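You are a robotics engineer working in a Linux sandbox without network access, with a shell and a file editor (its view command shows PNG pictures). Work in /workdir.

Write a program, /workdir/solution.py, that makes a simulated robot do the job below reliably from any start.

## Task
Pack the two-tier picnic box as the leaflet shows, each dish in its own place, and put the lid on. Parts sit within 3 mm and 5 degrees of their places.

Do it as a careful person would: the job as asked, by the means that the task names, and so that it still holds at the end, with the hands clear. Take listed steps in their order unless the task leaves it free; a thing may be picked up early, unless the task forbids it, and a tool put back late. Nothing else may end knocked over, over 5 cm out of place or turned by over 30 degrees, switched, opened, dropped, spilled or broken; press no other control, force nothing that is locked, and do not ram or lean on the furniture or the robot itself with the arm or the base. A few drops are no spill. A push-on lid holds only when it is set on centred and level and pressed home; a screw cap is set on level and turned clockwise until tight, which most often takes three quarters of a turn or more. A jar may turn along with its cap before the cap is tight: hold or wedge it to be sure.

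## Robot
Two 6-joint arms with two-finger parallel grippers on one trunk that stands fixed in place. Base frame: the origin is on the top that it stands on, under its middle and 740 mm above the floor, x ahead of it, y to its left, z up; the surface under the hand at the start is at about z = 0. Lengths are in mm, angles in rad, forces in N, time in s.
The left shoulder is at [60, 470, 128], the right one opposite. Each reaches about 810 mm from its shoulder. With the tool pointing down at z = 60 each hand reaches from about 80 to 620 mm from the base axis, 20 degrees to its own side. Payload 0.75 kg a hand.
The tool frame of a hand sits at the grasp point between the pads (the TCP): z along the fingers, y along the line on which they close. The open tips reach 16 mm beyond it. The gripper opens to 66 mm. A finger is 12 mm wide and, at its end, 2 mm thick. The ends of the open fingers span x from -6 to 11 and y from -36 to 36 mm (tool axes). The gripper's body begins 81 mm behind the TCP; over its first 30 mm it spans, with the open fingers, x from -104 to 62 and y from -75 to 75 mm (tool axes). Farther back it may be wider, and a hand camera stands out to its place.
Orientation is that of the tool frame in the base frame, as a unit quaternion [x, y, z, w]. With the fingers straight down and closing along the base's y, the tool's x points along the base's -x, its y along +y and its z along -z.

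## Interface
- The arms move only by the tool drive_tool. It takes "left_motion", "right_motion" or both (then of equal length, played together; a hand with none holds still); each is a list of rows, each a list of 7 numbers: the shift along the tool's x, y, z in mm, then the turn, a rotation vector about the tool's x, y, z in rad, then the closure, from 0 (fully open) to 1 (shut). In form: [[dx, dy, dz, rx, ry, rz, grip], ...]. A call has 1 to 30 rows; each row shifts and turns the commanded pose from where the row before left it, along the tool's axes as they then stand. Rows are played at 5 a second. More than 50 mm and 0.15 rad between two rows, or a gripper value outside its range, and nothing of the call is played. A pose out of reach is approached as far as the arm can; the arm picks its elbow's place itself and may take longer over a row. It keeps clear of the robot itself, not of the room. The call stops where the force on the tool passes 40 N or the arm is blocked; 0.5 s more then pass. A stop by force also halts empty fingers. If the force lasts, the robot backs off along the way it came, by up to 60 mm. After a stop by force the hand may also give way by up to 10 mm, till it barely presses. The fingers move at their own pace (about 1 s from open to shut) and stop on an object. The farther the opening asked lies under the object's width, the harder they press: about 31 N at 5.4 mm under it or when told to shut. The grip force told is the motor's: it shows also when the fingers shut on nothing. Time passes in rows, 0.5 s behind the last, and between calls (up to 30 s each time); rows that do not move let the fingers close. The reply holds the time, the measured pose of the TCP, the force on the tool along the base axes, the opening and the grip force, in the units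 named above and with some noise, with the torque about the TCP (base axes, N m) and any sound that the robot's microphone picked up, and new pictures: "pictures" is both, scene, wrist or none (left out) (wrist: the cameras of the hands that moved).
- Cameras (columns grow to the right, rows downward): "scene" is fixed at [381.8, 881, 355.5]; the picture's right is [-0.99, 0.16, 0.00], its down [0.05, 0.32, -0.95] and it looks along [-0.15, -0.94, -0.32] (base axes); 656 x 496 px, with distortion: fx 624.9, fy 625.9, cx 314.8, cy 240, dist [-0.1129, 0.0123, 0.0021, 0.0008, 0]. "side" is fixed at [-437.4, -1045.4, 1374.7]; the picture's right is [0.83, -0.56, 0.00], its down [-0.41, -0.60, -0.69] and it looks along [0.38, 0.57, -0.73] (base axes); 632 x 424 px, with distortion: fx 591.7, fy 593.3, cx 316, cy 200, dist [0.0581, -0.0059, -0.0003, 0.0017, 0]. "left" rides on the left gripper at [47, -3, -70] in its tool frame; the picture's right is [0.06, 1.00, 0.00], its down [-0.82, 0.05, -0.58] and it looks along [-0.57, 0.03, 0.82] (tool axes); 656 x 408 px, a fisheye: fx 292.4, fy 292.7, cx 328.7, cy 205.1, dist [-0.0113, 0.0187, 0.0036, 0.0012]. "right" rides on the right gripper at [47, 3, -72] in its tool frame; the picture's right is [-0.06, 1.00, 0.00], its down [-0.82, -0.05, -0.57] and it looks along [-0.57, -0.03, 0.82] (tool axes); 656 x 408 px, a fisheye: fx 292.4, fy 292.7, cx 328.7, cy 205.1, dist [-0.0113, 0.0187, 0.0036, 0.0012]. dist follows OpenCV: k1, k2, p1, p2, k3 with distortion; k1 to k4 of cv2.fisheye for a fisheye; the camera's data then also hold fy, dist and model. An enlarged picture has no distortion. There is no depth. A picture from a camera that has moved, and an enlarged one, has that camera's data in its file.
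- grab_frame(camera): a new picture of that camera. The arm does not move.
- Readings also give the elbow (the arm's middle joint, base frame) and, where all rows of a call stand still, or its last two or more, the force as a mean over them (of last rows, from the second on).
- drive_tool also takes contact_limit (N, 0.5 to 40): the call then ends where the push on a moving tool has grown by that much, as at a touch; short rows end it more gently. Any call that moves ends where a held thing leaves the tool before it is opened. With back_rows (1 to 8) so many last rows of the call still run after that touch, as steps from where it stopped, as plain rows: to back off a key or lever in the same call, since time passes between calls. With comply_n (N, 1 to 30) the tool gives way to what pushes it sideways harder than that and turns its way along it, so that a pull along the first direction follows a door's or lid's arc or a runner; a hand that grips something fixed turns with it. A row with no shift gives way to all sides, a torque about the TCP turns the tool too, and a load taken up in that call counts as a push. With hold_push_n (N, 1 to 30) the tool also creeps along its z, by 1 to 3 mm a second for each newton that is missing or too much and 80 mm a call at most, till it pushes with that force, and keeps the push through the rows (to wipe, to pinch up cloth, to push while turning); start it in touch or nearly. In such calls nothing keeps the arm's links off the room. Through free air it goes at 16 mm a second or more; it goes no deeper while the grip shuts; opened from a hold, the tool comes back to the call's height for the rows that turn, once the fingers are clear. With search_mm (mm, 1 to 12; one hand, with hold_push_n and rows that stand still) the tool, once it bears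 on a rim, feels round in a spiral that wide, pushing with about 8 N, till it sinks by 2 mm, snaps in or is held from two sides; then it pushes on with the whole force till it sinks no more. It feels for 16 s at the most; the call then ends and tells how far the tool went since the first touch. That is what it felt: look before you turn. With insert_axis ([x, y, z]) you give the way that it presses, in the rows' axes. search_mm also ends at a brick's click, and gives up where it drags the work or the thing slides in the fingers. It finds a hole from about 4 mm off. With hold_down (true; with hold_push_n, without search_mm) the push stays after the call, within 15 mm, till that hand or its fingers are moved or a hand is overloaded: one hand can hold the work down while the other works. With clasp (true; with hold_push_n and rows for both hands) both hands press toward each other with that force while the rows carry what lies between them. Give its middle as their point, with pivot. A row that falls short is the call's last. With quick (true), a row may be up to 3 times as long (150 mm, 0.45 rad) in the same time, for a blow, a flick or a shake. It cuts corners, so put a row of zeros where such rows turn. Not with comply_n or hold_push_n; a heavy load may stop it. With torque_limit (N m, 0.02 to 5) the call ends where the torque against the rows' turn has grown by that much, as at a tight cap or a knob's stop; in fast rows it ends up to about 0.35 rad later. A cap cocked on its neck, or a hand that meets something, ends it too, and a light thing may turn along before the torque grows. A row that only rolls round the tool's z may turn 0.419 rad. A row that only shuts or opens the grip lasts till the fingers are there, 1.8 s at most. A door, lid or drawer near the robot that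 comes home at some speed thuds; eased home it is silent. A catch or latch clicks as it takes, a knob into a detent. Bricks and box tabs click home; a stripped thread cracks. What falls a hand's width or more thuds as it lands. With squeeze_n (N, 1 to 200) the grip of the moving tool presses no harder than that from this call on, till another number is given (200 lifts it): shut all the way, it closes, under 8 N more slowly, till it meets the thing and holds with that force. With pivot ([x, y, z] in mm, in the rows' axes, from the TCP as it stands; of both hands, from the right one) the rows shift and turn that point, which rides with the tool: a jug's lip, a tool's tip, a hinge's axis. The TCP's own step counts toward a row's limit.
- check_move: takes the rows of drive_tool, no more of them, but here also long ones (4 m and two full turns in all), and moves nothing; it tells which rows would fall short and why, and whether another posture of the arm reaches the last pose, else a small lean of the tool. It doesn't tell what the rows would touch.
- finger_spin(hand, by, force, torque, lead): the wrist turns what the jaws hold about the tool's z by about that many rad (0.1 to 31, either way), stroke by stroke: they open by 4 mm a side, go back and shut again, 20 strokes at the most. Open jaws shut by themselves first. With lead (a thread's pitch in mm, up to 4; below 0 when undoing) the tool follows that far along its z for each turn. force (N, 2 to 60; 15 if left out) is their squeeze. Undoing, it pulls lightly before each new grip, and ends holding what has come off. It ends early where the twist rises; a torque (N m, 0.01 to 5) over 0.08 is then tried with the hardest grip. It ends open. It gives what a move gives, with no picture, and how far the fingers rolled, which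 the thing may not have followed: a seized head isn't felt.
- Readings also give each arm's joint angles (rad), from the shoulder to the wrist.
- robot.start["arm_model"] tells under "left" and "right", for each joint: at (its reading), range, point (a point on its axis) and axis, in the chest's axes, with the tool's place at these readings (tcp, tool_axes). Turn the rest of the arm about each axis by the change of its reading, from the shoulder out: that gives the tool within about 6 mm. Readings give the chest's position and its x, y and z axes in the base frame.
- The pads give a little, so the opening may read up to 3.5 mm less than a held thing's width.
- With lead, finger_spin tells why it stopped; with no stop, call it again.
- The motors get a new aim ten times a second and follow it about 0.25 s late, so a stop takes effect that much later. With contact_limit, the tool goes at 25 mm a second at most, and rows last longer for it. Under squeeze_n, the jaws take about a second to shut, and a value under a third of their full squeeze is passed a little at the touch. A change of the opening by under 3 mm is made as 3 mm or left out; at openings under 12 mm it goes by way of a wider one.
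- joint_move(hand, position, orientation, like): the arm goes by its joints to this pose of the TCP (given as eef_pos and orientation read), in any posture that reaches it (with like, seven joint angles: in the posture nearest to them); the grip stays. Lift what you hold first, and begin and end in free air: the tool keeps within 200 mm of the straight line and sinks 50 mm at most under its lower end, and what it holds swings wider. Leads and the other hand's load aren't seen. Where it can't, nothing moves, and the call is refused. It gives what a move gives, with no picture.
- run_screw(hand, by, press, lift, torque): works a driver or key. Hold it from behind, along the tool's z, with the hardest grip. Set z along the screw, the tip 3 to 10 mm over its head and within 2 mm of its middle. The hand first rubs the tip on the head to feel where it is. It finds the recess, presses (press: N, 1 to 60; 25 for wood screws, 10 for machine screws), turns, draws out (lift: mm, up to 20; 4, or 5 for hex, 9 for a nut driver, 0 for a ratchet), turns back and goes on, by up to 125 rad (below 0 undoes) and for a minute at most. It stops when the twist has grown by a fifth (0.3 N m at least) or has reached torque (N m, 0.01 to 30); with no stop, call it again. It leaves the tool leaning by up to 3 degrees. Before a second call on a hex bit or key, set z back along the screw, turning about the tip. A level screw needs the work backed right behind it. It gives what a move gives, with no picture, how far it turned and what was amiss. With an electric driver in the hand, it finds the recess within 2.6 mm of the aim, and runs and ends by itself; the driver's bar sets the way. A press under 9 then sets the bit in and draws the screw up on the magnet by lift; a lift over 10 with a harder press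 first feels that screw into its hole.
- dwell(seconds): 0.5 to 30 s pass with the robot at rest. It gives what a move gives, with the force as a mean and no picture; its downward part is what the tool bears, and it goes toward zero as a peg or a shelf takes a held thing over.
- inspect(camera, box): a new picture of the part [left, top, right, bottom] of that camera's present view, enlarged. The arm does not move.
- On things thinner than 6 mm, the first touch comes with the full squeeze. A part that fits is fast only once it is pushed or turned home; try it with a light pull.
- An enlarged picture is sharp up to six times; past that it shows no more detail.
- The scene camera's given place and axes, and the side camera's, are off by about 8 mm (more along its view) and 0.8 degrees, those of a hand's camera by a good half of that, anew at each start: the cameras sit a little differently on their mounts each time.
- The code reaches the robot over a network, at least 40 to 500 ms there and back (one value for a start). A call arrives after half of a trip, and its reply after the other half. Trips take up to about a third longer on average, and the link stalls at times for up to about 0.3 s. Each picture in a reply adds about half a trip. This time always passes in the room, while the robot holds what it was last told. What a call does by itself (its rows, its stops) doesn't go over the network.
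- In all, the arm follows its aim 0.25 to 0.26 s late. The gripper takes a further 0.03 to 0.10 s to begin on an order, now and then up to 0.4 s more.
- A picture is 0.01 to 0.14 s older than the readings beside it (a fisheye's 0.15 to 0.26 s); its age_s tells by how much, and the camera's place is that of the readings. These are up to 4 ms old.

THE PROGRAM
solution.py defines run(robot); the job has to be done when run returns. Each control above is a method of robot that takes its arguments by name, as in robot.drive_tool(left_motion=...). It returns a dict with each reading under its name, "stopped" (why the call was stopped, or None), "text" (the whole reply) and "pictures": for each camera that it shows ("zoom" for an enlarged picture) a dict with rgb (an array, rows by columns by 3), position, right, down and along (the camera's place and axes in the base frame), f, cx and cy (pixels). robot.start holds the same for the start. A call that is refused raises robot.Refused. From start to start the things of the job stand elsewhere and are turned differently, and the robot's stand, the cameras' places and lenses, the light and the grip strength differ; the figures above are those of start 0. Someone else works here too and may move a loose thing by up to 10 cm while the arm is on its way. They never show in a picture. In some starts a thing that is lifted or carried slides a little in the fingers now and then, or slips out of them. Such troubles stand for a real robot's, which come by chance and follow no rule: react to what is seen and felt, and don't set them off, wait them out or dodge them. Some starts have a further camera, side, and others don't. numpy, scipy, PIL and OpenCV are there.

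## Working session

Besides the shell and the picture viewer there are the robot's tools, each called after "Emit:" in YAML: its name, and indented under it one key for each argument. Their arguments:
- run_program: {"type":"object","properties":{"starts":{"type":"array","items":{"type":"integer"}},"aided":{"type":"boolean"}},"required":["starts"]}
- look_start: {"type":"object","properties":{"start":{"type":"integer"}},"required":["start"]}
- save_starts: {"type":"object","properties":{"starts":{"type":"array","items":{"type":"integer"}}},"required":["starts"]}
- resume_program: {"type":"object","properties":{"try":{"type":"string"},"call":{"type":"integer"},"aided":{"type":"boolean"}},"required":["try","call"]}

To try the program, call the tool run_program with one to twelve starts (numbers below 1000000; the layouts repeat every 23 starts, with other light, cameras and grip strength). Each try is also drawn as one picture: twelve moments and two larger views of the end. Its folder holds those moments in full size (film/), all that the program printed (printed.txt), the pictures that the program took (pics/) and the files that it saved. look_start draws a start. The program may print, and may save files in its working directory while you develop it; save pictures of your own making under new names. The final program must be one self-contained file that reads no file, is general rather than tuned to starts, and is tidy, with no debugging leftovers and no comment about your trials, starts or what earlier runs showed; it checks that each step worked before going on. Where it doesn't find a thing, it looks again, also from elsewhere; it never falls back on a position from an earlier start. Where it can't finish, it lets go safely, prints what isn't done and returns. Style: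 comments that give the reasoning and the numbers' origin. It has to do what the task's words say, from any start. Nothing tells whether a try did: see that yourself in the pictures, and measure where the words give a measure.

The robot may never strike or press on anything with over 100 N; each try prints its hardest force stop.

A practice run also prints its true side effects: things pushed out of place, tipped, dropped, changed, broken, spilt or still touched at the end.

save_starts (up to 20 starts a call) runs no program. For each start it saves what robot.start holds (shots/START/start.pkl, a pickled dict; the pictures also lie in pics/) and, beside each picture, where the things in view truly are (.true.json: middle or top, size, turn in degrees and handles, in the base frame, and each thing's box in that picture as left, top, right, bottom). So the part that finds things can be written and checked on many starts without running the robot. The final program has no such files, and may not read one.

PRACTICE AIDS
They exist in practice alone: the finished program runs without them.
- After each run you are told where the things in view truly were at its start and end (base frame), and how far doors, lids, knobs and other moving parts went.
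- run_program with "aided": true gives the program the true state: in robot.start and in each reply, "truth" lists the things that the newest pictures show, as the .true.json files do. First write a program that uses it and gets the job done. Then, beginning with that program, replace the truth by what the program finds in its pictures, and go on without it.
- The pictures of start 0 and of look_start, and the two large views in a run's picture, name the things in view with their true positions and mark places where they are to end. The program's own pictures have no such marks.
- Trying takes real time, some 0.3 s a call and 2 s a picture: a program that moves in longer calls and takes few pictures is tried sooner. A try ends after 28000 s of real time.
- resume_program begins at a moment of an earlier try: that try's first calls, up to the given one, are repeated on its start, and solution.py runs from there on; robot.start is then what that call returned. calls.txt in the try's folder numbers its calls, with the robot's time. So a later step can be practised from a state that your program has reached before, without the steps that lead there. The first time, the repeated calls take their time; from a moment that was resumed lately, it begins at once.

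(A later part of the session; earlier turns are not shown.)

```bash
cd /workdir && cat src/50_things.py
```

```text
# ---------------------------------------------------------------------------
# Colour cues
# ---------------------------------------------------------------------------

def ramp(value, low, high):
    return np.clip((value - low) / (high - low), 0, 1)


def hue(r, g, b):
    """In degrees: red is 0, yellow 60 and green 120."""
    return np.degrees(np.arctan2(np.sqrt(3) * (g - b), 2 * r - g - b))


def saturation(r, g, b):
    high = np.maximum(np.maximum(r, g), b)
    return (high - np.minimum(np.minimum(r, g), b)) / (high + 8)


def shade(least_hue, most_hue, least_saturation):
    """A cue that is 1 on these hues and falls to 0 within 8 degrees, or as the colour pales."""
    def cue(r, g, b):
        h = hue(r, g, b)
        return (ramp(h, least_hue - 8, least_hue) * ramp(h, most_hue + 8, most_hue)
                * ramp(saturation(r, g, b), least_saturation / 2, least_saturation))
    return cue


def redness(r, g, b):
    return r - (g + b) / 2


def greenness(r, g, b):
    return g - (r + b) / 2


def goldness(r, g, b):
    return g - b


def yellowness(r, g, b):
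    return (r + g) / 2 - b


def brightness(r, g, b):
    return (r + g) / 2


def darkness(r, g, b):
    return -g


def blackness(r, g, b):
    return -r


is_orange, is_gold = shade(19, 34, 0.35), shade(40, 62, 0.12)
is_bean_green, is_green = shade(85, 105, 0.45), shade(85, 135, 0.18)


def is_red(r, g, b):
    return shade(-8, 8, 0.2)(r, g, b) * ramp(r - g, 12, 30)


def is_maroon(r, g, b):
    return shade(-15, 5, 0.28)(r, g, b) * ramp(saturation(r, g, b), 0.72, 0.6) * ramp(r, 200, 165)


def is_pale(r, g, b):
    return ramp(r, 140, 180) * ramp(np.abs(r - g), 35, 20)


# ---------------------------------------------------------------------------
# The things. Each has its origin in the middle of its underside and its length
# along x. Sizes were measured in enlarged pictures.
# ---------------------------------------------------------------------------

INNER = (186.0, 146.0)
OUTER = (196.0, 156.0)
FOOT = 6    # how deep the red tier and the lid sink into the tier below


class Kind:
    """What the program knows of a kind of thing.

    body lists upright columns that enclose it: x, y, half length, half width,
    a radius by which that rectangle is grown, and the height.
    """
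    yaws = [0.0]        # turns under which it is sought
    least_score = 0.3   # of its pattern
    least_share = 0.7   # of its edge points in view that have to be found
    least_count = 15
    # How it is held: the turns that leave it the same, the width between the
    # pads, the squeeze, the tips' depths under its top, and the tool's leans.
    turns = np.array([0, 180]) * DEG
    spots = [(0, 0)]
    squeeze = 200       # no limit
    level = 0           # the height at which it waits
    number = 1
    play = (4, 4, 4, 0.04, 0.04, 0.02)      # how far it may have shifted in the fingers
    is_round = is_cover = False

    def accepts(self, found):
        return found.share >= self.least_share and found.count >= self.least_count

    def locate(self, view, guess):
        """Its fit in a close view in which it should stand at about the guess, or None."""
        fits = [fit([view], self.edges, self.like(T, guess), ON_A_LEVEL)
                for T in search(view, self, guess[2, 3], guess[:2, 3], 20)]
        fits = [found for found in fits if self.accepts(found)]
        # Reflections can spoil its pattern; then nearly all its edges have to tell.
        found = fit([view], self.edges, guess, ON_A_LEVEL)
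        if found.share > 0.8 and self.accepts(found):
            fits.append(found)
        return max(fits, key=lambda found: found.count, default=None)

    def like(self, T, other):
        """Its pose T, turned by one of its symmetries to be most like the other pose."""
        return min((T @ spin(turn) for turn in self.turns), key=lambda S: abs(wrap(yaw_of(S) - yaw_of(other))))

    def angle_between(self, T, other):
        """The angle between two of its poses, apart from what its symmetry allows."""
        error = twist(inv(other) @ self.like(T, other))[3:]
        return np.linalg.norm(error[:2] if self.is_round else error)

    def highest_corner(self, T, goal):
        """How far it stands above its goal at most, when at T."""
        return apply(inv(goal) @ T, self.corners()[::2])[:, 2].max()

    def corners(self):
        """The corners of a block that encloses it; every second one is on its underside."""
        body = np.array(self.body, float)
        half = np.max(np.abs(body[:, :2]) + body[:, 2:4] + body[:, 4:5], 0)
        return np.array([(x, y, z) for x in (-half[0], half[0]) for y in (-half[1], half[1])
                         for z in (0, body[:, 5].max())])


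class Dish(Kind):
    turns = np.arange(-180, 180, 7.5) * DEG
    is_round = True
    leans = np.arange(-10, 31, 5) * DEG
    squeeze = 4         # well under the 7 N that dent soft food
    # One picture cannot tell a squeezed dish's height from its place along the pads.
    # Its weight draws it down, so that is the way in which it is taken to slide.
    play = (1e-3, 1, 4, 0.01, 0.03, 0.003)
    squash = (1, 1, 1)  # its size between the pads over its own size

    def held_edges(self, eye):
        edges = self.edges(eye)
        for each in edges:
            each.points *= self.squash
        return edges


class Spot(Kind):
    """Where the shut fingers touch something."""
    turns, width = Dish.turns, 0


class Tier(Kind):
    radius = 126
    yaws = np.arange(-180, 0, 4) * DEG
    least_share = 0.8
    width, depths, leans = 5, [34], [0]
    spots = [(0, -75.5), (0, 75.5)]     # the middles of the long walls
    is_cover = True

    def __init__(self, name, floor, top, red_inside):
        self.name, self.floor, self.top, self.red_inside = name, floor, top, red_inside
        self.body = [wall for side in (-1, 1)
                     for wall in ((side * 95.5, 0, 2.5, 78, 0, top), (0, side * 75.5, 98, 2.5, 0, top))]

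    def hide_in(self, view, T):
        """Mark what those of its walls cover that the camera sees from outside."""
        eye = apply(inv(T), view.pose[:3, 3])
        for x, y, half_x, half_y, _, top in self.body:
            if eye[0] * x + eye[1] * y > x * x + y * y:
                view.cover(apply(T, list(product((x - half_x, x + half_x), (y - half_y, y + half_y), (0, top)))), 2)

    def pattern(self, mean):
        if self.red_inside:
            return mean(is_red, frame(INNER, -4)) - mean(is_red, frame(INNER, 3))
        return mean(is_red, frame(INNER, 2.5)) - mean(is_red, frame(INNER, -5))

    def edges(self, eye):
        # The rim's inner edge always parts red from black. A black outside is lost in reflections.
        if self.red_inside:
            return [rectangle(*INNER, self.top, redness, 12)]
        # At a grazing angle a lacquered wall mirrors the table, so the eye counts as nearer to the middle.
        return ([rectangle(*np.subtract(INNER, 0.6), self.top, redness, 12, -1)]
                + slab(eye * (0.88, 0.88, 1), (*np.subtract(OUTER, 0.3), self.top - FOOT), FOOT, redness, 12))


class Cup(Dish):
    top, radius = 34, 26
    least_score, least_share, least_count = 0.12, 0.65, 26
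    body = [(0, 0, 0, 0, radius, top)]
    width, depths, squash = 52, [10, 13, 16], (1, 0.97, 1)

    def __init__(self, name, filling, cue, fill=(24.3, 26)):
        self.name, self.filling, self.cue = name, filling, cue
        self.fill = fill    # the radius and the height of the filling's edge

    def pattern(self, mean):
        if self.filling is is_pale:     # as pale as the table may be, so the green cup has to tell
            return mean(is_pale, ring(0, 20)) * np.sqrt(mean(is_green, ring(23, 27)))
        return mean(self.filling, ring(0, 22)) * (1 - mean(self.filling, ring(27, 34))) ** 2

    def edges(self, eye):
        """The filling's outline: its own edge, or the rim where that hides it."""
        edges = circle(*self.fill, self.cue, 10)
        at_rim = edges.points + (eye - edges.points) * (self.top - self.fill[1]) / (eye[2] - self.fill[1])
        hidden = np.hypot(at_rim[:, 0], at_rim[:, 1]) > 25.6
        edges.points[hidden] = circle(25.6, self.top, None, None).points[hidden]
        return [edges]


class Roll(Dish):
    name, top, radius = "sushi roll", 28, 18
    least_score, least_share = 0.06, 0.4
    body = [(0, 0, 0, 0, radius, top)]
    width, depths, squash = 36, [8, 11, 14], (1.04, 0.9, 1.04)
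    level, number = 4, 4    # they wait on the tray

    def pattern(self, mean):
        rice = mean(brightness, ring(11, 15))
        white = ramp(rice, 110, 160) * ramp(mean(saturation, ring(11, 15)), 0.25, 0.15)
        filling = (ramp(mean(yellowness, ring(0, 8)) - mean(yellowness, ring(11, 15)), 0, 40)
                   * ramp(mean(is_green, ring(0, 9)), 0, 0.06))
        # From above, the thin nori is nearly lost in the glare of rice and tray, so it counts little.
        return white * filling * ramp(1 - mean(brightness, ring(16.5, 19)) / rice, -0.15, 0.3)

    def edges(self, eye):
        return [circle(16.7, self.top, brightness, 10)]


def outline_of(profile, eye):
    """The two corners of a convex profile at which it turns away from the eye, in the profile's plane."""
    sight, to_middle = profile - eye, profile.mean(0) - eye
    angle = np.arctan2(to_middle[0] * sight[:, 1] - to_middle[1] * sight[:, 0], sight @ to_middle)
    return profile[[angle.argmin(), angle.argmax()]]


class Barrel(Dish):
    name, top, radius = "rice barrel", 31, 26
    yaws = np.arange(-90, 90, 7.5) * DEG
    least_score, least_share = 0.15, 0.5
    body = [(0, 0, 18, 8, 8, top)]
    width, depths, turns = 32, [14, 17], Kind.turns
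    level, number, is_round = 4, 3, False
    band = 9        # half the width of the strip of nori
    axis = 16.5     # the height of that strip's middle

    def __init__(self):
        # The cross-section is a square with well-rounded corners.
        angle = np.linspace(0, 2 * np.pi, 240, endpoint=False)
        out = np.stack([np.cos(angle), np.sin(angle)], 1)
        self.profile = out / np.linalg.norm(out, 3.55, axis=1, keepdims=True) * (16.8, 16) + (0, self.axis)

    def pattern(self, mean):
        nori = np.max([mean(brightness, patch(0, v, 7, 4)) for v in (-9, 0, 9)], 0)
        rice = np.min([mean(brightness, patch(u, v, 3.5, 4)) for u in (-17, 17) for v in (-6, 6)], 0)
        coloured = mean(saturation, patch(0, 0, 20, 9, (5, 3)))
        return ramp(1 - nori / rice, 0, 0.8) * ramp(coloured, 0.3, 0.2) * ramp(rice, 110, 160)

    def band_edges(self, eye, every=2):
        profile = self.profile[::every]
        tangent = unit(np.roll(profile, -1, 0) - np.roll(profile, 1, 0))
        outward = tangent[:, ::-1] * (1, -1)
        facing = np.sum(unit(eye[1:] - profile) * outward, 1) > 0.3
        # The nori is 0.8 mm thick, so on the eye's side it meets the rice that much lower.
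        return [Edges(np.insert((profile - 0.8 * outward * (side * eye[0] > self.band))[facing], 0, side * self.band, 1),
                      np.insert(tangent[facing], 0, 0, 1), (side, 0, 0), brightness, 2 * every) for side in (-1, 1)]

    def edges(self, eye):
        edges = self.band_edges(eye, 6)
        # The nori's outline shows on the white tray, that of the rice on the black floor.
        for y, z in outline_of(self.profile, eye[1:]):
            out = np.array([0, y, z - self.axis])
            edges.append(line((-8, y, z), (8, y, z), out, brightness, 12, 2))
            rice = np.array([0, y, z]) - unit(out)
            edges += [line(rice + (side * 11.5, 0, 0), rice + (side * 15.5, 0, 0), -out, brightness, 25, 2)
                      for side in (-1, 1)]
        return edges

    def end_grasp(self, lean):
        """The tool's pose, in the barrel's frame, that holds it by its ends, 8 mm behind the tips."""
        return shift(z=self.axis) @ hand(np.pi / 2, lean) @ shift(-PAD_X, 0, -8)


class Divider(Kind):
    top, thickness = 38, 4
    yaws = np.arange(-180, 0, 2) * DEG
    least_score, least_share = 0.25, 0.6
    width, depths, leans = thickness, [15], np.array([0, 10, 20]) * DEG
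    level = 6               # in the rack
    play = (4, 1, 3, 0.01, 0.05, 0.01)
    # The first is beside the notch, and clear of the divider that crosses there.
    # The others, like the leans, are for when the robot's mast is in the way.
    spots = [(-24, 0), (-46, 0), (-68, 0)]

    def __init__(self, name, length, colour, cue, notch):
        self.name, self.length, self.colour, self.cue = name, length, colour, cue
        self.notch = notch  # 1 if that is in its upper half, -1 if in its lower, 0 if it has none
        self.radius = length / 2
        self.body = [(0, 0, length / 2, self.thickness / 2, 0, self.top)]

    def pattern(self, mean):
        end = self.length / 2
        along = [mean(self.colour, patch(u, 0, half, 0, (8, 1))) for u, half in ((9 - end, 7), (0, end - 20), (end - 9, 7))]
        past = [mean(self.colour, patch(u, 0, 4, 0, (4, 1))) for u in (-end - 7, end + 7)]
        beside = [mean(self.colour, patch(0, v, end, 0, (16, 1))) for v in (-5, 5)]
        return np.prod(along, 0) * (1 - np.min(past, 0)) * (1 - 0.5 * np.max(past, 0)) * (1 - 0.8 * np.min(beside, 0))

    def edges(self, eye):
        return slab(eye, (self.length, self.thickness, self.top), 0, self.cue, 8)

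    def ends(self, eye):
        return [line((x, -1, self.top), (x, 1, self.top), (-x, 0, 0), self.cue, 15, 0.5)
                for x in (-self.length / 2, self.length / 2)]

    def locate(self, view, guess):
        # The hand sees it end-on; then only the far end tells where it stands lengthwise.
        found = fit([view], self.edges, guess, (1e-3, 20, 1e-3, 1e-5, 1e-5, 0.3))
        by_end = fit([view], self.ends, found.pose, (20, 1e-3, 1e-3, 1e-5, 1e-5, 1e-5), slack=10)
        if by_end.count >= 3:
            found.pose = by_end.pose
        return found if self.accepts(found) else None


class Fallen(Divider):
    """A divider that lies on its face. Its frame has toppled with it."""
    width = Divider.top     # it is held by its long edges
    yaws = np.arange(-90, 90, 3) * DEG

    def __init__(self, divider):
        vars(self).update(vars(divider))

    def pattern(self, mean):
        return (mean(self.colour, patch(0, 0, self.radius - 6, 14, (12, 3)))
                * (1 - mean(self.colour, frame((self.length, self.top), 6))) ** 2)

    def guesses(self, view, height, centre):
        """How it may lie with its middle at about this height: flat, or propped on either edge."""
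        return [T @ pose((0, 0, self.top), (roll * DEG, 0, 0)) @ shift(z=-self.top / 2)
                for T in search(view, self, height - self.top, centre, 200) for roll in (90, 55, 125)]

    def locate(self, view, guess):
        found = fit([view], self.edges, guess, (4, 2, 4, 0.02, 0.03, 0.02), slack=4)
        return found if self.accepts(found) else None

    def right_way_up(self, view, T, stood):
        """The pose T or its reverse, whichever has the notch where it shows.

        If it has none, its upper edge is the one that fell farther from where it stood.
        """
        def notch_shows(T):
            rows = [np.insert(patch(x, self.top / 2 + 10 * self.notch, 1, 5), 1, 0, 1) for x in (-7, 0, 7)]
            left, middle, right = (view.colour_at(apply(T, row)) for row in rows)
            return np.linalg.norm(middle - (left + right) / 2)

        note("    notch", [round(notch_shows(S), 1) for S in (T, T @ pose((0, 0, self.top), (0, np.pi, 0)))])  #D
        return max(T, T @ pose((0, 0, self.top), (0, np.pi, 0)),
                   key=notch_shows if self.notch else lambda T: -apart(T, stood))

    def edge_grasp(self, side, heading):
        """The tool's pose that holds it near its +x end, coming from this side, with the tips not quite through."""
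        return (pose((self.radius - 18, 0, self.top / 2), (-side * np.pi / 2, 0, 0)) @ hand(heading)
                @ shift(-PAD_X, 0, 1.5 - FINGER_SECTIONS[0, 0]))


class Lid(Kind):
    name, top, radius = "lid", 18, 126
    yaws = np.arange(-180, 0, 3) * DEG
    least_score, least_share = 0.13, 0.6
    body = [(0, 0, 98, 78, 0, top), (0, 0, 22, 5, 0, 42)]
    width, depths, leans = 10, [-5], np.arange(0, 21, 5) * DEG     # held by its handle, down to 5 mm over the plate
    is_cover = True
    flowers = [(-51, 31.2), (51, -31.2)]

    def pattern(self, mean):
        score = 1
        for centre in self.flowers:
            petals = mean(brightness, ring(8, 17, centre))
            score = (score * np.sqrt(ramp(1 - mean(brightness, ring(24, 30, centre)) / petals, 0, 0.6))
                     * np.sqrt(ramp(mean(redness, ring(0, 5, centre)) - mean(redness, ring(8, 17, centre)), 0, 60)))
        return score * ramp(mean(saturation, frame(OUTER, -10)), 0.3, 0.2)

    def edges(self, eye):
        edges = slab(eye, (*OUTER, self.top - FOOT), FOOT, blackness, 10)
        for centre, first in zip(self.flowers, (0, 180)):
            petals = [arc(8.6, self.top, centre + 12 * np.array([np.cos(angle), np.sin(angle)]),
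                          angle + np.linspace(-70, 70, 7) * DEG) for angle in (first + 72 * np.arange(5)) * DEG]
            edges += [Edges(*np.concatenate(petals, 1), yellowness, 15),
                      circle(5.3, self.top, darkness, 10, centre=centre, count=16)]
        return edges


BLACK, RED = Tier("black tier", 5, 52, True), Tier("red tier", 11, 58, False)
LONG_GOLD = Divider("long gold divider", 185, is_gold, goldness, 1)
SHORT_GOLD = Divider("short gold divider", 145, is_gold, goldness, -1)
GREEN = Divider("green divider", 185, is_green, greenness, 0)
POTATO = Cup("potato salad cup", is_pale, lambda r, g, b: r - 0.8 * g)
CARROT = Cup("carrot salad cup", is_orange, lambda r, g, b: r - b)
BLACK_BEAN = Cup("black bean cup", is_maroon, darkness, (25.2, 29.6))
GREEN_BEAN = Cup("green bean cup", is_bean_green, lambda r, g, b: g - r)
ROLL, BARREL, LID, SPOT = Roll(), Barrel(), Lid(), Spot()
```

```bash
cd /workdir && cat dev/rec.py dev/e34.py dev/e33.py dev/e32.py dev/e15.py; ls runs/039_start33 runs/039_start33/pics | head -40
```

```text
import pickle, time, os, traceback
np.set_printoptions(suppress=True,linewidth=220,precision=1,legacy='1.25')
class Rec:
    """dev: logs calls"""
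    def __init__(s,robot):
        s._r=robot;s.start=robot.start;s.Refused=robot.Refused;s.log=[];s.n=0
        s.note(robot.start);ROBOT[:]=[s]
    def note(s,r):
        s.last_truth=r.get('truth') or getattr(s,'last_truth',None)
    def __getattr__(s,name):
        def f(**k):
            r=getattr(s._r,name)(**k);s.n+=1;s.note(r)
            s.log.append((s.n,name,k,{a:b for a,b in r.items() if a not in('pictures','arm_model')}))
            return r
        return f
VIEWS=[];TAG=[''];ROBOT=[];NOTES=[]
def note(*a):
    line=f"[{ROBOT[0].n},v{len(VIEWS)-1}] "+' '.join(str(x) for x in a);NOTES.append(line)
    with open('notes.txt','a') as f: f.write(line+'\n')
def off(A,B):
    t=twist(inv(A)@B);return np.r_[t[:3],t[3:]/DEG].round(1)
def true_pose(P,kind,T):
    best=None
    for t in ROBOT[0].last_truth or []:
        if t['name']==kind.name or(kind is LID and 'lid' in t['name']):
            G=P.first_box@inv(flat(340,0,0,-np.pi/2))@flat(*t['centre'][:2],t['centre'][2]-t['size'][2]/2 if kind is not BARREL else t['centre'][2]-15.5,(t['yaw']+(90 if kind is BARREL else 0))*DEG)
            if best is None or apart(G,T)<apart(best[0],T): best=(G,t)
    return best
def against_truth(P,kind,T):
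    b=true_pose(P,kind,T)
    if b is None: return T[:3,3].round(0)
    return 'err'+str(np.r_[T[:3,3]-b[0][:3,3],0 if kind.is_round else wrap(yaw_of(T)-yaw_of(b[0]),np.pi)/DEG].round(1))+(f" tilt {b[1].get('tilt')}" if b[1].get('tilt') else '')
_view_of=Arm.view_of
def _logged_view_of(arm,picture):
    view=_view_of(arm,picture)
    if not hasattr(arm,'last_view'): return view
    p=dict(picture);p['rgb']=cv2.imencode('.png',p['rgb'])[1]
    view.index=len(VIEWS)
    VIEWS.append(dict(tag=TAG[0],side=arm.side,picture=p,pose=view.pose,q=view.q,stated=view.stated,tool=view.tool,width=arm.width,call=arm.robot.n,truth=arm.robot.last_truth,offsets=arm.offsets,mount=arm.mount,gains=arm.gains,held=arm.held,box=PACKER[0].box if PACKER else None))
    return view
Arm.view_of=_logged_view_of
PACKER=[];STATES={};BLANK=None
def snap(arm,tag,box=None):
    TAG[0]=tag
    return arm.view_of(arm.robot.grab_frame(camera=arm.side)['pictures'][arm.side] if box is None else arm.robot.inspect(camera=arm.side,box=[int(b) for b in box])['pictures']['zoom'])
def zoom(arm,tag,point,half):
    v=snap(arm,tag+'/wide');u=v.pixels(point);u=np.clip(u,half,[655-half,407-half])
    return snap(arm,tag,[u[0]-half,u[1]-half,u[0]+half,u[1]+half])
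ALLK={k.name:k for k in(BLACK,RED,LONG_GOLD,SHORT_GOLD,GREEN,POTATO,CARROT,BLACK_BEAN,GREEN_BEAN,ROLL,BARREL,LID)}
def save_state(P,label):
    enc=lambda L:[(k.name,T) for k,T in L]
    STATES[label]=dict(n=ROBOT[0].n,start={**P.start0,'pictures':{s:{**P.start0['pictures'][s],'rgb':BLANK} for s in('left','right')}},arms={a.side:{k:v for k,v in a.__dict__.items() if k in('offsets','mount','gains','closure','held','direction','drift','command')} for a in(P.left,P.right)},
        packer={k:v for k,v in P.__dict__.items() if isinstance(v,(np.ndarray,float,int))},tier=P.tier.name,packed=enc(P.packed),loose=enc(P.loose),to_pack=[k.name for k in P.to_pack])
    STATES[label]=pickle.loads(pickle.dumps(STATES[label]));note('STATE',label,ROBOT[0].n)
def load_state(robot,run,label):
    S=pickle.load(open(f'/workdir/runs/{run}/log.pkl','rb'))['states'][label];now=robot.start
    S['start'].setdefault('pictures',{s:dict(next(v['picture'] for v in pickle.load(open(f'/workdir/runs/{run}/log.pkl','rb'))['views'] if v['side']==s)) for s in('left','right')})
    for p in S['start']['pictures'].values(): p['rgb']=np.zeros((408,656,3),np.uint8)
    robot.start=S['start'];P=Packer(robot);P.start0=S['start'];robot.n=S['n']
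    for a in(P.left,P.right):
        a.__dict__.update(S['arms'][a.side]);a.take_in(now);a.look()
    P.__dict__.update(S['packer']);P.tier=ALLK[S['tier']];P.packed=[(ALLK[k],T) for k,T in S['packed']];P.loose=[(ALLK[k],T) for k,T in S['loose']]
    A=pickle.load(open(f'/workdir/runs/{run}/log.pkl','rb'))['states'];P.stock=[(ALLK[k],T) for k,T in A.get('ready',S)['loose']];STATES['ready']=A.get('ready',S)
    P.to_pack=[ALLK[k] for k in S['to_pack']];PACKER[:]=[P];STATES['from']=S;return P
def new_packer(robot):
    P=Packer(robot);P.start0=robot.start;PACKER[:]=[P];return P
def dump(robot,**more):
    st={k:v for k,v in robot.start.items() if k!='pictures'}
    pickle.dump(dict(views=VIEWS,log=robot.log,start=st,states=STATES,**more),open('log.pkl','wb'))
real_run=run
def run(robot):
    robot=Rec(robot)
    try: body(robot)
    except Exception: note(traceback.format_exc());print(traceback.format_exc()[-600:])
    finally: dump(robot)
def body(robot):
    run=RUN_;P=load_state(robot,run,'dropped long gold divider');kind=LONG_GOLD;place=flat(0,0,5,0)
    last=next(T for k,T in P.stock if k is kind)
    T=P.seek(P.right,kind,place,last)
    T=P.move_to_place(P.right,kind,place,T,WHEN_PACKING)
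    for a in P.arms: P.park(a)
def drop(P,kind,place,rng):
    a=P.right;T=P.seek(a,kind,place,None);a,plan=P.approach(a,kind,T,P.box@place);P.take(a,kind,plan);P.forget(kind,plan.start)
    s=rng.choice([-1,1]);yaw=rng.uniform(-20,20);note('DROP',kind.name,s,yaw)
    G=plan.start@shift(y=-s*6,z=24)@spin(yaw*DEG*.5)@pose(turn=(s*22*DEG,0,0))
    P.put(a,G,pace=8);last=plan.start;P.let_go(a,40,80)
    for t in ROBOT[0].last_truth or []:
        if t['name']==kind.name: note('LIES',t['centre'],t['yaw'],t['tilt'])
    return last
def body(robot):
    P=new_packer(robot);P.calibrate();P.take_stock();save_state(P,'ready')
    rng=np.random.default_rng(int(abs(robot.start['left_eef_pos'][0])*10))
    for kind,x,y,turn in LEAFLET[0][0][:2]:
        place=flat(x,y,5,turn*DEG);last=drop(P,kind,place,rng);save_state(P,'dropped '+kind.name)
        try:
            T=P.seek(P.right,kind,place,last)
            T=P.move_to_place(P.right,kind,place,T,WHEN_PACKING)
        except Trouble as t: note('FAILED',t)
        P.to_pack.remove(kind);P.packed.append((kind,place))
    for a in P.arms: P.park(a)
def body(robot):
    P=load_state(robot,'036_start32','red tier 0')
    a=P.right;a.closure=0;a.held=None;a.synchronise(raised(a.read,170));a.grip(66)
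    P.left.synchronise(P.left.read)
    last=next(T for k,T in P.loose if k is GREEN);P.forget(GREEN,last)
    place=flat(0,0,RED.floor,0)
    T=P.seek(a,GREEN,place,last);note('found',T)
    P.move_to_place(a,GREEN,place,T,WHEN_PACKING)
    for a in P.arms: P.park(a)
def body(robot): real_run(robot)
runs/039_start33:
calls.txt
film
film.png
log.pkl
notes.txt
pics
printed.txt
solution.py

runs/039_start33/pics:
080_left.json
080_left.png
081_right.json
081_right.png
084_right.json
084_right.png
085_zoom.json
085_zoom.png
086_zoom.json
086_zoom.png
088_right.json
088_right.png
089_zoom.json
089_zoom.png
090_zoom.json
090_zoom.png
093_right.json
093_right.png
094_zoom.json
094_zoom.png
095_zoom.json
095_zoom.png
097_right.json
097_right.png
098_zoom.json
098_zoom.png
099_zoom.json
099_zoom.png
102_right.json
```

View /workdir/runs/039_start33/pics/084_right.png

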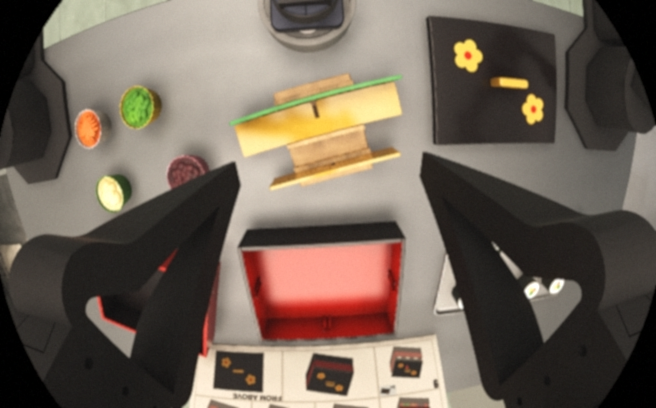

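```bash
cd /workdir && cat src/30_arm.py; cat dev/lib.py
```

```text
# ---------------------------------------------------------------------------
# Arms
# ---------------------------------------------------------------------------

JOINTS = [0, 1, 3, 4, 5, 6]     # the third of the seven listed joints is rigid
# The two links add up to 606 mm; the robot calls the arm stretched near 602.
REACH = 594.0
WRIST_TO_TCP = 199.7
PICTURE_SIZE = (656, 408)

# A finger is a wedge. Per cross-section, measured in the other hand's pictures:
# z, least x, greatest x and thickness, in the tool's frame.
FINGER_SECTIONS = np.array([(16, -1.5, 9.5, 2), (-36, -22, 21, 25.5), (-47, -28, 29, 28), (-60, -26, 26, 28)])
FINGER = np.array([(x, y, z) for z, *xs, thick in FINGER_SECTIONS for x in xs for y in (0, thick)])
# The fingers' rail and the gripper's body with its cameras, as blocks in the tool's frame.
HAND_BLOCKS = [np.array([(x, y, z) for x in xs for y in (-half, half) for z in zs])
               for xs, half, zs in (((-25, 25), 80, (-70, -110)), ((-115, 62), 25, (-76, -200)))]
NEAR_TCP = np.array([(-15, 0, 10), (15, 0, 10)])
PAD_X = 3.5     # the pads' middle lies this far toward the camera from the TCP


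def fingers(opening):
    """The corners of both fingers in the tool's frame."""
    return [(FINGER + (0, opening / 2, 0)) * (1, side, 1) for side in (-1, 1)]


class Arm:
    """One arm: its true pose, and moves that make up for the joints' friction."""

    def __init__(self, robot, side):
        self.robot, self.side = robot, side
        self.sign = 1 if side == "left" else -1
        model = robot.start["arm_model"][side]
        chest = np.array([0, 0, round(robot.start["chest position"][2])])
        self.zero = np.array(model["at"])[JOINTS]
        self.limits = np.array(model["range"])[JOINTS]
        self.points = np.array(model["point"])[JOINTS] + chest
        self.axes = unit(np.array(model["axis"])[JOINTS])
        self.tool_at_zero = shift(*(model["tcp"] + chest))
        self.tool_at_zero[:3, :3] = Rotation.from_matrix(np.array(model["tool_axes"]).T).as_matrix()
        self.shoulder = self.points[1]
        # What calibration finds: true minus read joint angles, and how the
        # camera truly sits against its stated place.
        self.offsets = np.zeros(6)
        self.mount = np.eye(4)
        self.gains = np.ones(3)
        self.closure = 0.0
        self.held = None                # the pose of what it holds, in the tool's frame
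        self.direction = np.zeros(6)    # which way each joint moved last
        self.drift = np.zeros(6)        # the part of its lag that lag() does not foresee
        self.take_in(robot.start)
        self.command = self.read
        self.last_view = self.view_of(robot.start["pictures"][side])

    # -- kinematics ---------------------------------------------------------

    def forward(self, q):
        """The tool's pose at the joint angles q, and its Jacobian."""
        T, axes, points = np.eye(4), [], []
        for axis, point, angle in zip(self.axes, self.points, q - self.zero):
            axes.append(T[:3, :3] @ axis)
            points.append(apply(T, point))
            joint = pose(turn=axis * angle)
            joint[:3, 3] = point - joint[:3, :3] @ point
            T = T @ joint
        T = T @ self.tool_at_zero
        axes = np.array(axes)
        return T, np.vstack([np.cross(axes, T[:3, 3] - np.array(points)).T, axes.T])

    def inverse(self, T, q):
        """The joint angles nearest to q that give the pose T."""
        for _ in range(40):
            now, jacobian = self.forward(q)
            error = np.r_[T[:3, 3] - now[:3, 3], twist(T @ inv(now))[3:]]
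            if np.abs(error[:3]).max() < 0.01 and np.abs(error[3:]).max() < 5e-5:
                return q
            step = np.linalg.solve(jacobian, error)
            q = q + step * min(1, 0.3 / np.abs(step).max())
        raise Trouble(f"the {self.side} arm cannot reach {T[:3, 3].round()}")

    def stretch(self, T):
        """Shoulder-to-wrist distance with the tool at T."""
        return np.linalg.norm(apply(T, (0, 0, -WRIST_TO_TCP)) - self.shoulder)

    def roll(self, T):
        """About how far the wrist is rolled from its middle with the tool at T."""
        out = apply(T, (0, 0, -WRIST_TO_TCP)) - self.shoulder
        return wrap(np.arctan2(T[1, 1], T[0, 1]) - np.pi / 2 - np.arctan2(out[1], out[0]))

    def joints_for(self, T):
        """The joint angles for the pose T in the arm's usual posture, or None if there are none."""
        if self.stretch(T) > REACH:
            return None
        try:
            q = wrap(self.inverse(T, self.zero))
        except Trouble:
            return None
        return q if np.all((q > self.limits[:, 0] + 0.15) & (q < self.limits[:, 1] - 0.15)) else None

    def within_reach(self, T):
        """T, with the tool tilted toward the shoulder as far as the arm needs to get there."""
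        axis = unit(np.cross(T[:3, 3] - self.shoulder, (0, 0, 1)))
        for angle in np.arange(0, 60, 2) * DEG:
            tilted = T.copy()
            tilted[:3, :3] = pose(turn=axis * angle)[:3, :3] @ T[:3, :3]
            if self.stretch(tilted) < REACH - 2:
                break
        return tilted

    def take_in(self, reply):
        self.reply = reply
        self.read = shift(*reply[self.side + "_eef_pos"])
        self.read[:3, :3] = Rotation.from_quat(reply[self.side + "_orientation"]).as_matrix()
        # The pose is stated more finely than the joint angles are.
        self.q = self.inverse(self.read, np.array(reply[self.side + "_joint angles"])[JOINTS])
        self.width = reply[self.side + "_gripper_width"]

    @property
    def tool(self):
        """Where the tool truly is."""
        return self.forward(self.q + self.offsets)[0]

    def true_camera(self, q, stated, offsets, mount):
        return self.forward(q + offsets)[0] @ inv(self.forward(q)[0]) @ stated @ mount

    # -- moving -------------------------------------------------------------

    def lag(self, q, direction):
        """How far each joint's command lies from where the joint comes to rest.

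        Measured on moves through free air: a joint sticks within a band about
        its command, which at the shoulder grows with the arm's lever.
        """
        wrist = apply(self.forward(q)[0], (0, 0, -WRIST_TO_TCP))
        lever = np.linalg.norm((wrist - self.shoulder)[:2])
        middle = np.array([0, -0.048 * lever, -10, 0, 0, 0])
        band = np.array([2, 0.042 * lever, 7, 2.5, 2.5, 2.5])
        return (middle + direction * band) / 1000

    def ask(self, name, **arguments):
        try:
            return getattr(self.robot, name)(**arguments)
        except self.robot.Refused as refusal:
            raise Trouble(f"{name} was refused: {refusal}") from refusal

    def call(self, name, **arguments):
        self.take_in(self.ask(name, **arguments))
        return self.reply

    def meets_body(self, T):
        """Whether the robot, to keep the hand off its own body, would halt it on its way down to T."""
        command = self.forward(self.joints_for(T) - self.offsets)[0]
        above, beyond = shift(z=80) @ command, shift(x=-4, z=-4) @ command      # with a margin toward the mast
        rows = [[*twist(inv(A) @ B).tolist(), self.closure] for A, B in ((self.command, above), (above, beyond))]
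        return "robot's body" in self.ask("check_move", **{self.side + "_motion": rows})["text"]

    def synchronise(self, T):
        """Go to T by the joints: this sets the commanded pose, to which rows add up."""
        self.call("joint_move", hand=self.side, position=T[:3, 3].tolist(),
                  orientation=Rotation.from_matrix(T[:3, :3]).as_quat().tolist())
        self.command = T

    def play(self, commands, rest=0, **options):
        """Drive through these commanded poses, one row each where the limits allow."""
        rows = []
        for target in commands:
            step = twist(inv(self.command) @ target)
            count = int(max(np.linalg.norm(step[:3]) / 49, np.linalg.norm(step[3:]) / 0.147)) + 1
            start = self.command
            for i in range(count):
                end = between(start, target, (i + 1) / count)
                rows.append([*twist(inv(self.command) @ end).tolist(), self.closure])
                self.command = end
        rows += [[0.0] * 6 + [self.closure]] * rest
        for first in range(0, len(rows), 30):
            reply = self.call("drive_tool", **{self.side + "_motion": rows[first:first + 30]}, **options)
            if reply["stopped"] or "short by" in reply["text"]:
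                if "commanded pose is now the measured one" in (reply["stopped"] or ""):
                    self.command = self.read
                else:
                    self.synchronise(self.read)
                self.direction[:] = 0
                raise Trouble(f"the {self.side} arm was stopped: {reply['stopped'] or 'out of reach'}")

    def move(self, *goals, pace=25.0, rest=1, free=True, start=None, **options):
        """Move the true tool along straight lines through the goals, pace mm a row.

        With free=False the tool may bear on something, so what it falls short
        by is not taken for friction.
        """
        here = self.tool if start is None else start
        path = []
        for goal in goals:
            step = twist(inv(here) @ goal)
            count = int(max(np.linalg.norm(step[:3]), 250 * np.linalg.norm(step[3:])) / pace) + 1
            path += [between(here, goal, (i + 1) / count) for i in range(count)]
            here = goal
        q = self.q if start is None else self.inverse(start, self.q + self.offsets) - self.offsets
        turned_at, direction, commands = q.copy(), self.direction.copy(), []
        for T in path:
            q = self.inverse(T, q + self.offsets) - self.offsets
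            if np.any(q < self.limits[:, 0] + 0.05) or np.any(q > self.limits[:, 1] - 0.05):
                raise Trouble(f"a joint of the {self.side} arm would meet its limit")
            # A joint is sent across its band only for more than about half a millimetre.
            moved = np.abs(q - turned_at) > 0.0012
            direction[moved] = np.sign(q - turned_at)[moved]
            turned_at[moved] = q[moved]
            commands.append(self.forward(q + self.lag(q, direction) + self.drift)[0])
        self.direction = direction
        self.play(commands, rest, **options)
        if free:
            # The aim scatters by about a millimetre, so one move's miss counts only in part.
            self.drift += 0.4 * (self.inverse(self.command, q) - self.q - self.lag(self.q, direction) - self.drift)

    def travel(self, goal, height, pace=40.0):
        """Go up to the height, across, and down to the goal."""
        start, end = (self.within_reach(raised(T, height)) for T in (self.tool, goal))
        postures = [self.joints_for(T) for T in (start, end)]
        if any(q is None for q in postures):
            raise Trouble(f"the {self.side} arm has no way to {goal[:3, 3].round()}")
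        # Halfway the hand is turned as the joints would have it, so that the
        # wrist rolls round the side on which it can.
        halfway = self.forward(np.mean(postures, 0))[0]
        halfway[:3, 3] = (start[:3, 3] + end[:3, 3]) / 2
        # The arm trails its command and would cut the corners without a rest.
        self.move(start, start, self.within_reach(halfway), end, end, goal, pace=pace, rest=2)

    def miss(self, goal, points=NEAR_TCP):
        """How far these points of the tool are off at most, sideways and in height."""
        error = apply(goal, points) - apply(self.tool, points)
        return np.hypot(error[:, 0], error[:, 1]).max(), np.abs(error[:, 2]).max()

    def settle(self, goal, side, height, points=NEAR_TCP):
        """Correct the tool's pose until the readings put it that near to the goal."""
        for _ in range(6):
            if np.all(np.array(self.miss(goal, points)) < (side, height)):
                break
            self.move(goal)
        else: note("      unsettled", np.round(self.miss(goal, points), 1).tolist())  #D

    def grip(self, opening, force=None):
        """Set the fingers to an opening in mm; 0 shuts them with this force."""
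        self.closure = float(np.clip(1 - opening / 66, 0, 1))
        self.play([], rest=4, **({} if force is None else {"squeeze_n": force}))

    def holds(self, kind):
        """Whether the fingers, told to shut, rest on something as wide as this thing."""
        # The pads give by up to 2 mm, and soft food by a quarter of its width.
        return self.closure == 1 and 0.75 * kind.width - 2 < self.width < kind.width + 3

    def still_holds(self, kind):
        self.grip(0)    # if the thing has gone, the fingers now shut
        return self.holds(kind)

    def hide_in(self, view):
        """Mark what this hand covers in the other hand's view."""
        for part in fingers(self.width) + HAND_BLOCKS:
            view.cover(apply(self.tool, part))

    def look(self):
        picture = self.ask("grab_frame", camera=self.side)["pictures"][self.side]
        self.last_view = self.view_of(picture)
        return self.last_view

    def look_closely(self, points):
        """An enlarged picture of the part of the view in which these points lie."""
        # The camera rides with the tool, so the last wide picture tells where they will show.
        pixels = self.last_view.pixels(apply(self.last_view.tool @ inv(self.tool), points))
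        low, high = np.maximum(pixels.min(0) - 8, 0), np.minimum(pixels.max(0) + 8, PICTURE_SIZE)
        reply = self.ask("inspect", camera=self.side, box=[int(edge) for edge in (*low, *high)])
        return self.view_of(reply["pictures"]["zoom"])

    def view_of(self, picture):
        stated = stated_pose(picture)
        view = View(picture, self.true_camera(self.q, stated, self.offsets, self.mount), self.gains)
        view.q, view.stated, view.tool = self.q, stated, self.tool
        for finger in fingers(self.width):
            view.cover(apply(self.tool, finger), 7)
        return view

import sys,glob,pickle
sys.path.insert(0,'/workdir');sys.path.insert(0,'/workdir/dev')
for f in sorted(glob.glob('/workdir/src/[1-9]*.py')): exec(compile(open(f).read(),f,'exec'))
from mont import mont
from plot import plot
np.set_printoptions(suppress=True,linewidth=220,precision=2)
class Fake:
    def __init__(s,start): s.start=start
def load(run):
    d=glob.glob(f'/workdir/runs/{run}/log.pkl') or glob.glob(f'/workdir/runs/{run}*/log.pkl');assert len(d)==1,d
    D=pickle.load(open(d[0],'rb'));D['arms']={s:Arm(Fake(D['start']),s) for s in('left','right')}
    return D
def pic(v):
    p=dict(v['picture']);p['rgb']=cv2.imdecode(p['rgb'],1);return p
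def bgr(v): return pic(v)['rgb'][...,::-1].copy()
def mk(D,v):
    a=D['arms'][v['side']];a.q=v['q'];a.width=v['width'];a.offsets=v['offsets'];a.mount=v['mount'];a.gains=v.get('gains',a.gains);return a.view_of(pic(v))
def tagged(D,tag): return [v for v in D['views'] if v['tag']==tag]
def dots(im,uv,col=(255,0,0),k=1,r=1):
    for u in np.reshape(uv,(-1,2)):
        if abs(u).max()<3000: cv2.circle(im,tuple(((u+.5)*k-.5).round().astype(int).tolist()),r,col,-1)
    return im

def dataset():
    for s in(0,1,2,3,5,6,7,9,10,11):
        D=load(f'014_start{s}');D['s']=s
        for v in tagged(D,'cal'): l=[u for u in D['views'] if u['side']==v['side']][-1];v['offsets']=l['offsets'];v['mount']=l['mount']
        for v in tagged(D,'survey')[1::3]: D['arms'][v['side']].gains=mk(D,v).grey_gains()
        w=mk(D,tagged(D,'cal')[0]);T=fit([w],BLACK.edges,flat(340,0,0,-np.pi/2),ON_A_LEVEL,15).pose
        D['off']=T@inv(flat(340,0,0,-np.pi/2));D['tier']=T
        yield D
def true_poses(D,truth,name=None):
    for t in truth:
        if name is None or name in t['name']:
            yield t['name'],D['off']@flat(*t['centre'][:2],t['foot_top_z'][0],(t['yaw']+(90 if 'barrel' in t['name'] else 0))*DEG)
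def overlay(w,im,model,T,k=3,half=None,reach=3,centre=None):
    im=cv2.resize(im,None,fx=k,fy=k,interpolation=cv2.INTER_CUBIC);U=[]
    for e in model(apply(inv(T),w.pose[:3,3])):
        f,n,iv,ok=e.find(w,T,reach);u=w.pixels(apply(T,e.points));good=ok&(np.abs(((f-u)*n).sum(1))<1)
        dots(im,u[good],(0,255,0),k);dots(im,u[~good&iv],(255,0,0),k);dots(im,f[ok&~good],(0,255,255),k);U.append(u)
    if half:
        c=(np.vstack(U).mean(0) if centre is None else np.array(centre))*k;im=cv2.getRectSubPix(im,tuple(int(2*h*k) for h in np.broadcast_to(half,2)),tuple(map(float,c)))
    return im

class _R:
    def rays(self, pixels):
        """The directions, in the base frame, in which these pixels look."""
        xy = (np.asarray(pixels, float) - self.centre) / self.focal
        depth = np.ones(xy.shape[:-1])
        if self.fisheye is not None:
            bent = np.linalg.norm(xy, axis=-1) + 1e-9
            theta = bent
            for _ in range(6):
                theta = bent / self._bend(theta)
            depth = bent / np.tan(theta)
        return unit(np.concatenate([xy, depth[..., None]], -1)) @ self.pose[:3, :3].T

    def on_level(self, pixels, z):
        """The points at height z that show at these pixels."""
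        d = self.rays(pixels)
        return self.pose[:3, 3] + d * ((z - self.pose[2, 3]) / d[..., 2])[..., None]

View.rays=_R.rays;View.on_level=_R.on_level
def note(*a): print(*a)
def off(A,B):
    t=twist(inv(A)@B);return np.r_[t[:3],t[3:]/DEG].round(1)
def load(run):
    d=glob.glob(f'/workdir/runs/{run}/log.pkl') or glob.glob(f'/workdir/runs/{run}*/log.pkl');assert len(d)==1,d
    D=pickle.load(open(d[0],'rb'))
    if 'arm_model' not in D['start']: D['start']=next(iter(D['states'].values()))['start']
    st=dict(D['start']);st['pictures']={s:pic(next(v for v in pickle.load(open('/workdir/runs/015_start2/log.pkl','rb'))['views'] if v['side']==s)) for s in('left','right')}
    D['arms']={s:Arm(Fake(st),s) for s in('left','right')}
    return D
def scores(view,kind,z,centre,half,count=3):
    """dev: search with scores"""
    got=[];orig=kind.pattern
    def pat(mean): r=orig(mean);got.append(np.nan_to_num(r));return r
    kind.pattern=pat;K=kind.least_score;kind.least_score=0.01
    try: G=search(view,kind,z,centre,half,count=count)
    finally: del kind.pattern;kind.least_score=K
    S=np.max(got,0);n=S.shape[0]//2
    return [(round(float(S[int(round((g[0,3]-centre[0])/2))+n,int(round((g[1,3]-centre[1])/2))+n]),2),g) for g in G]
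```

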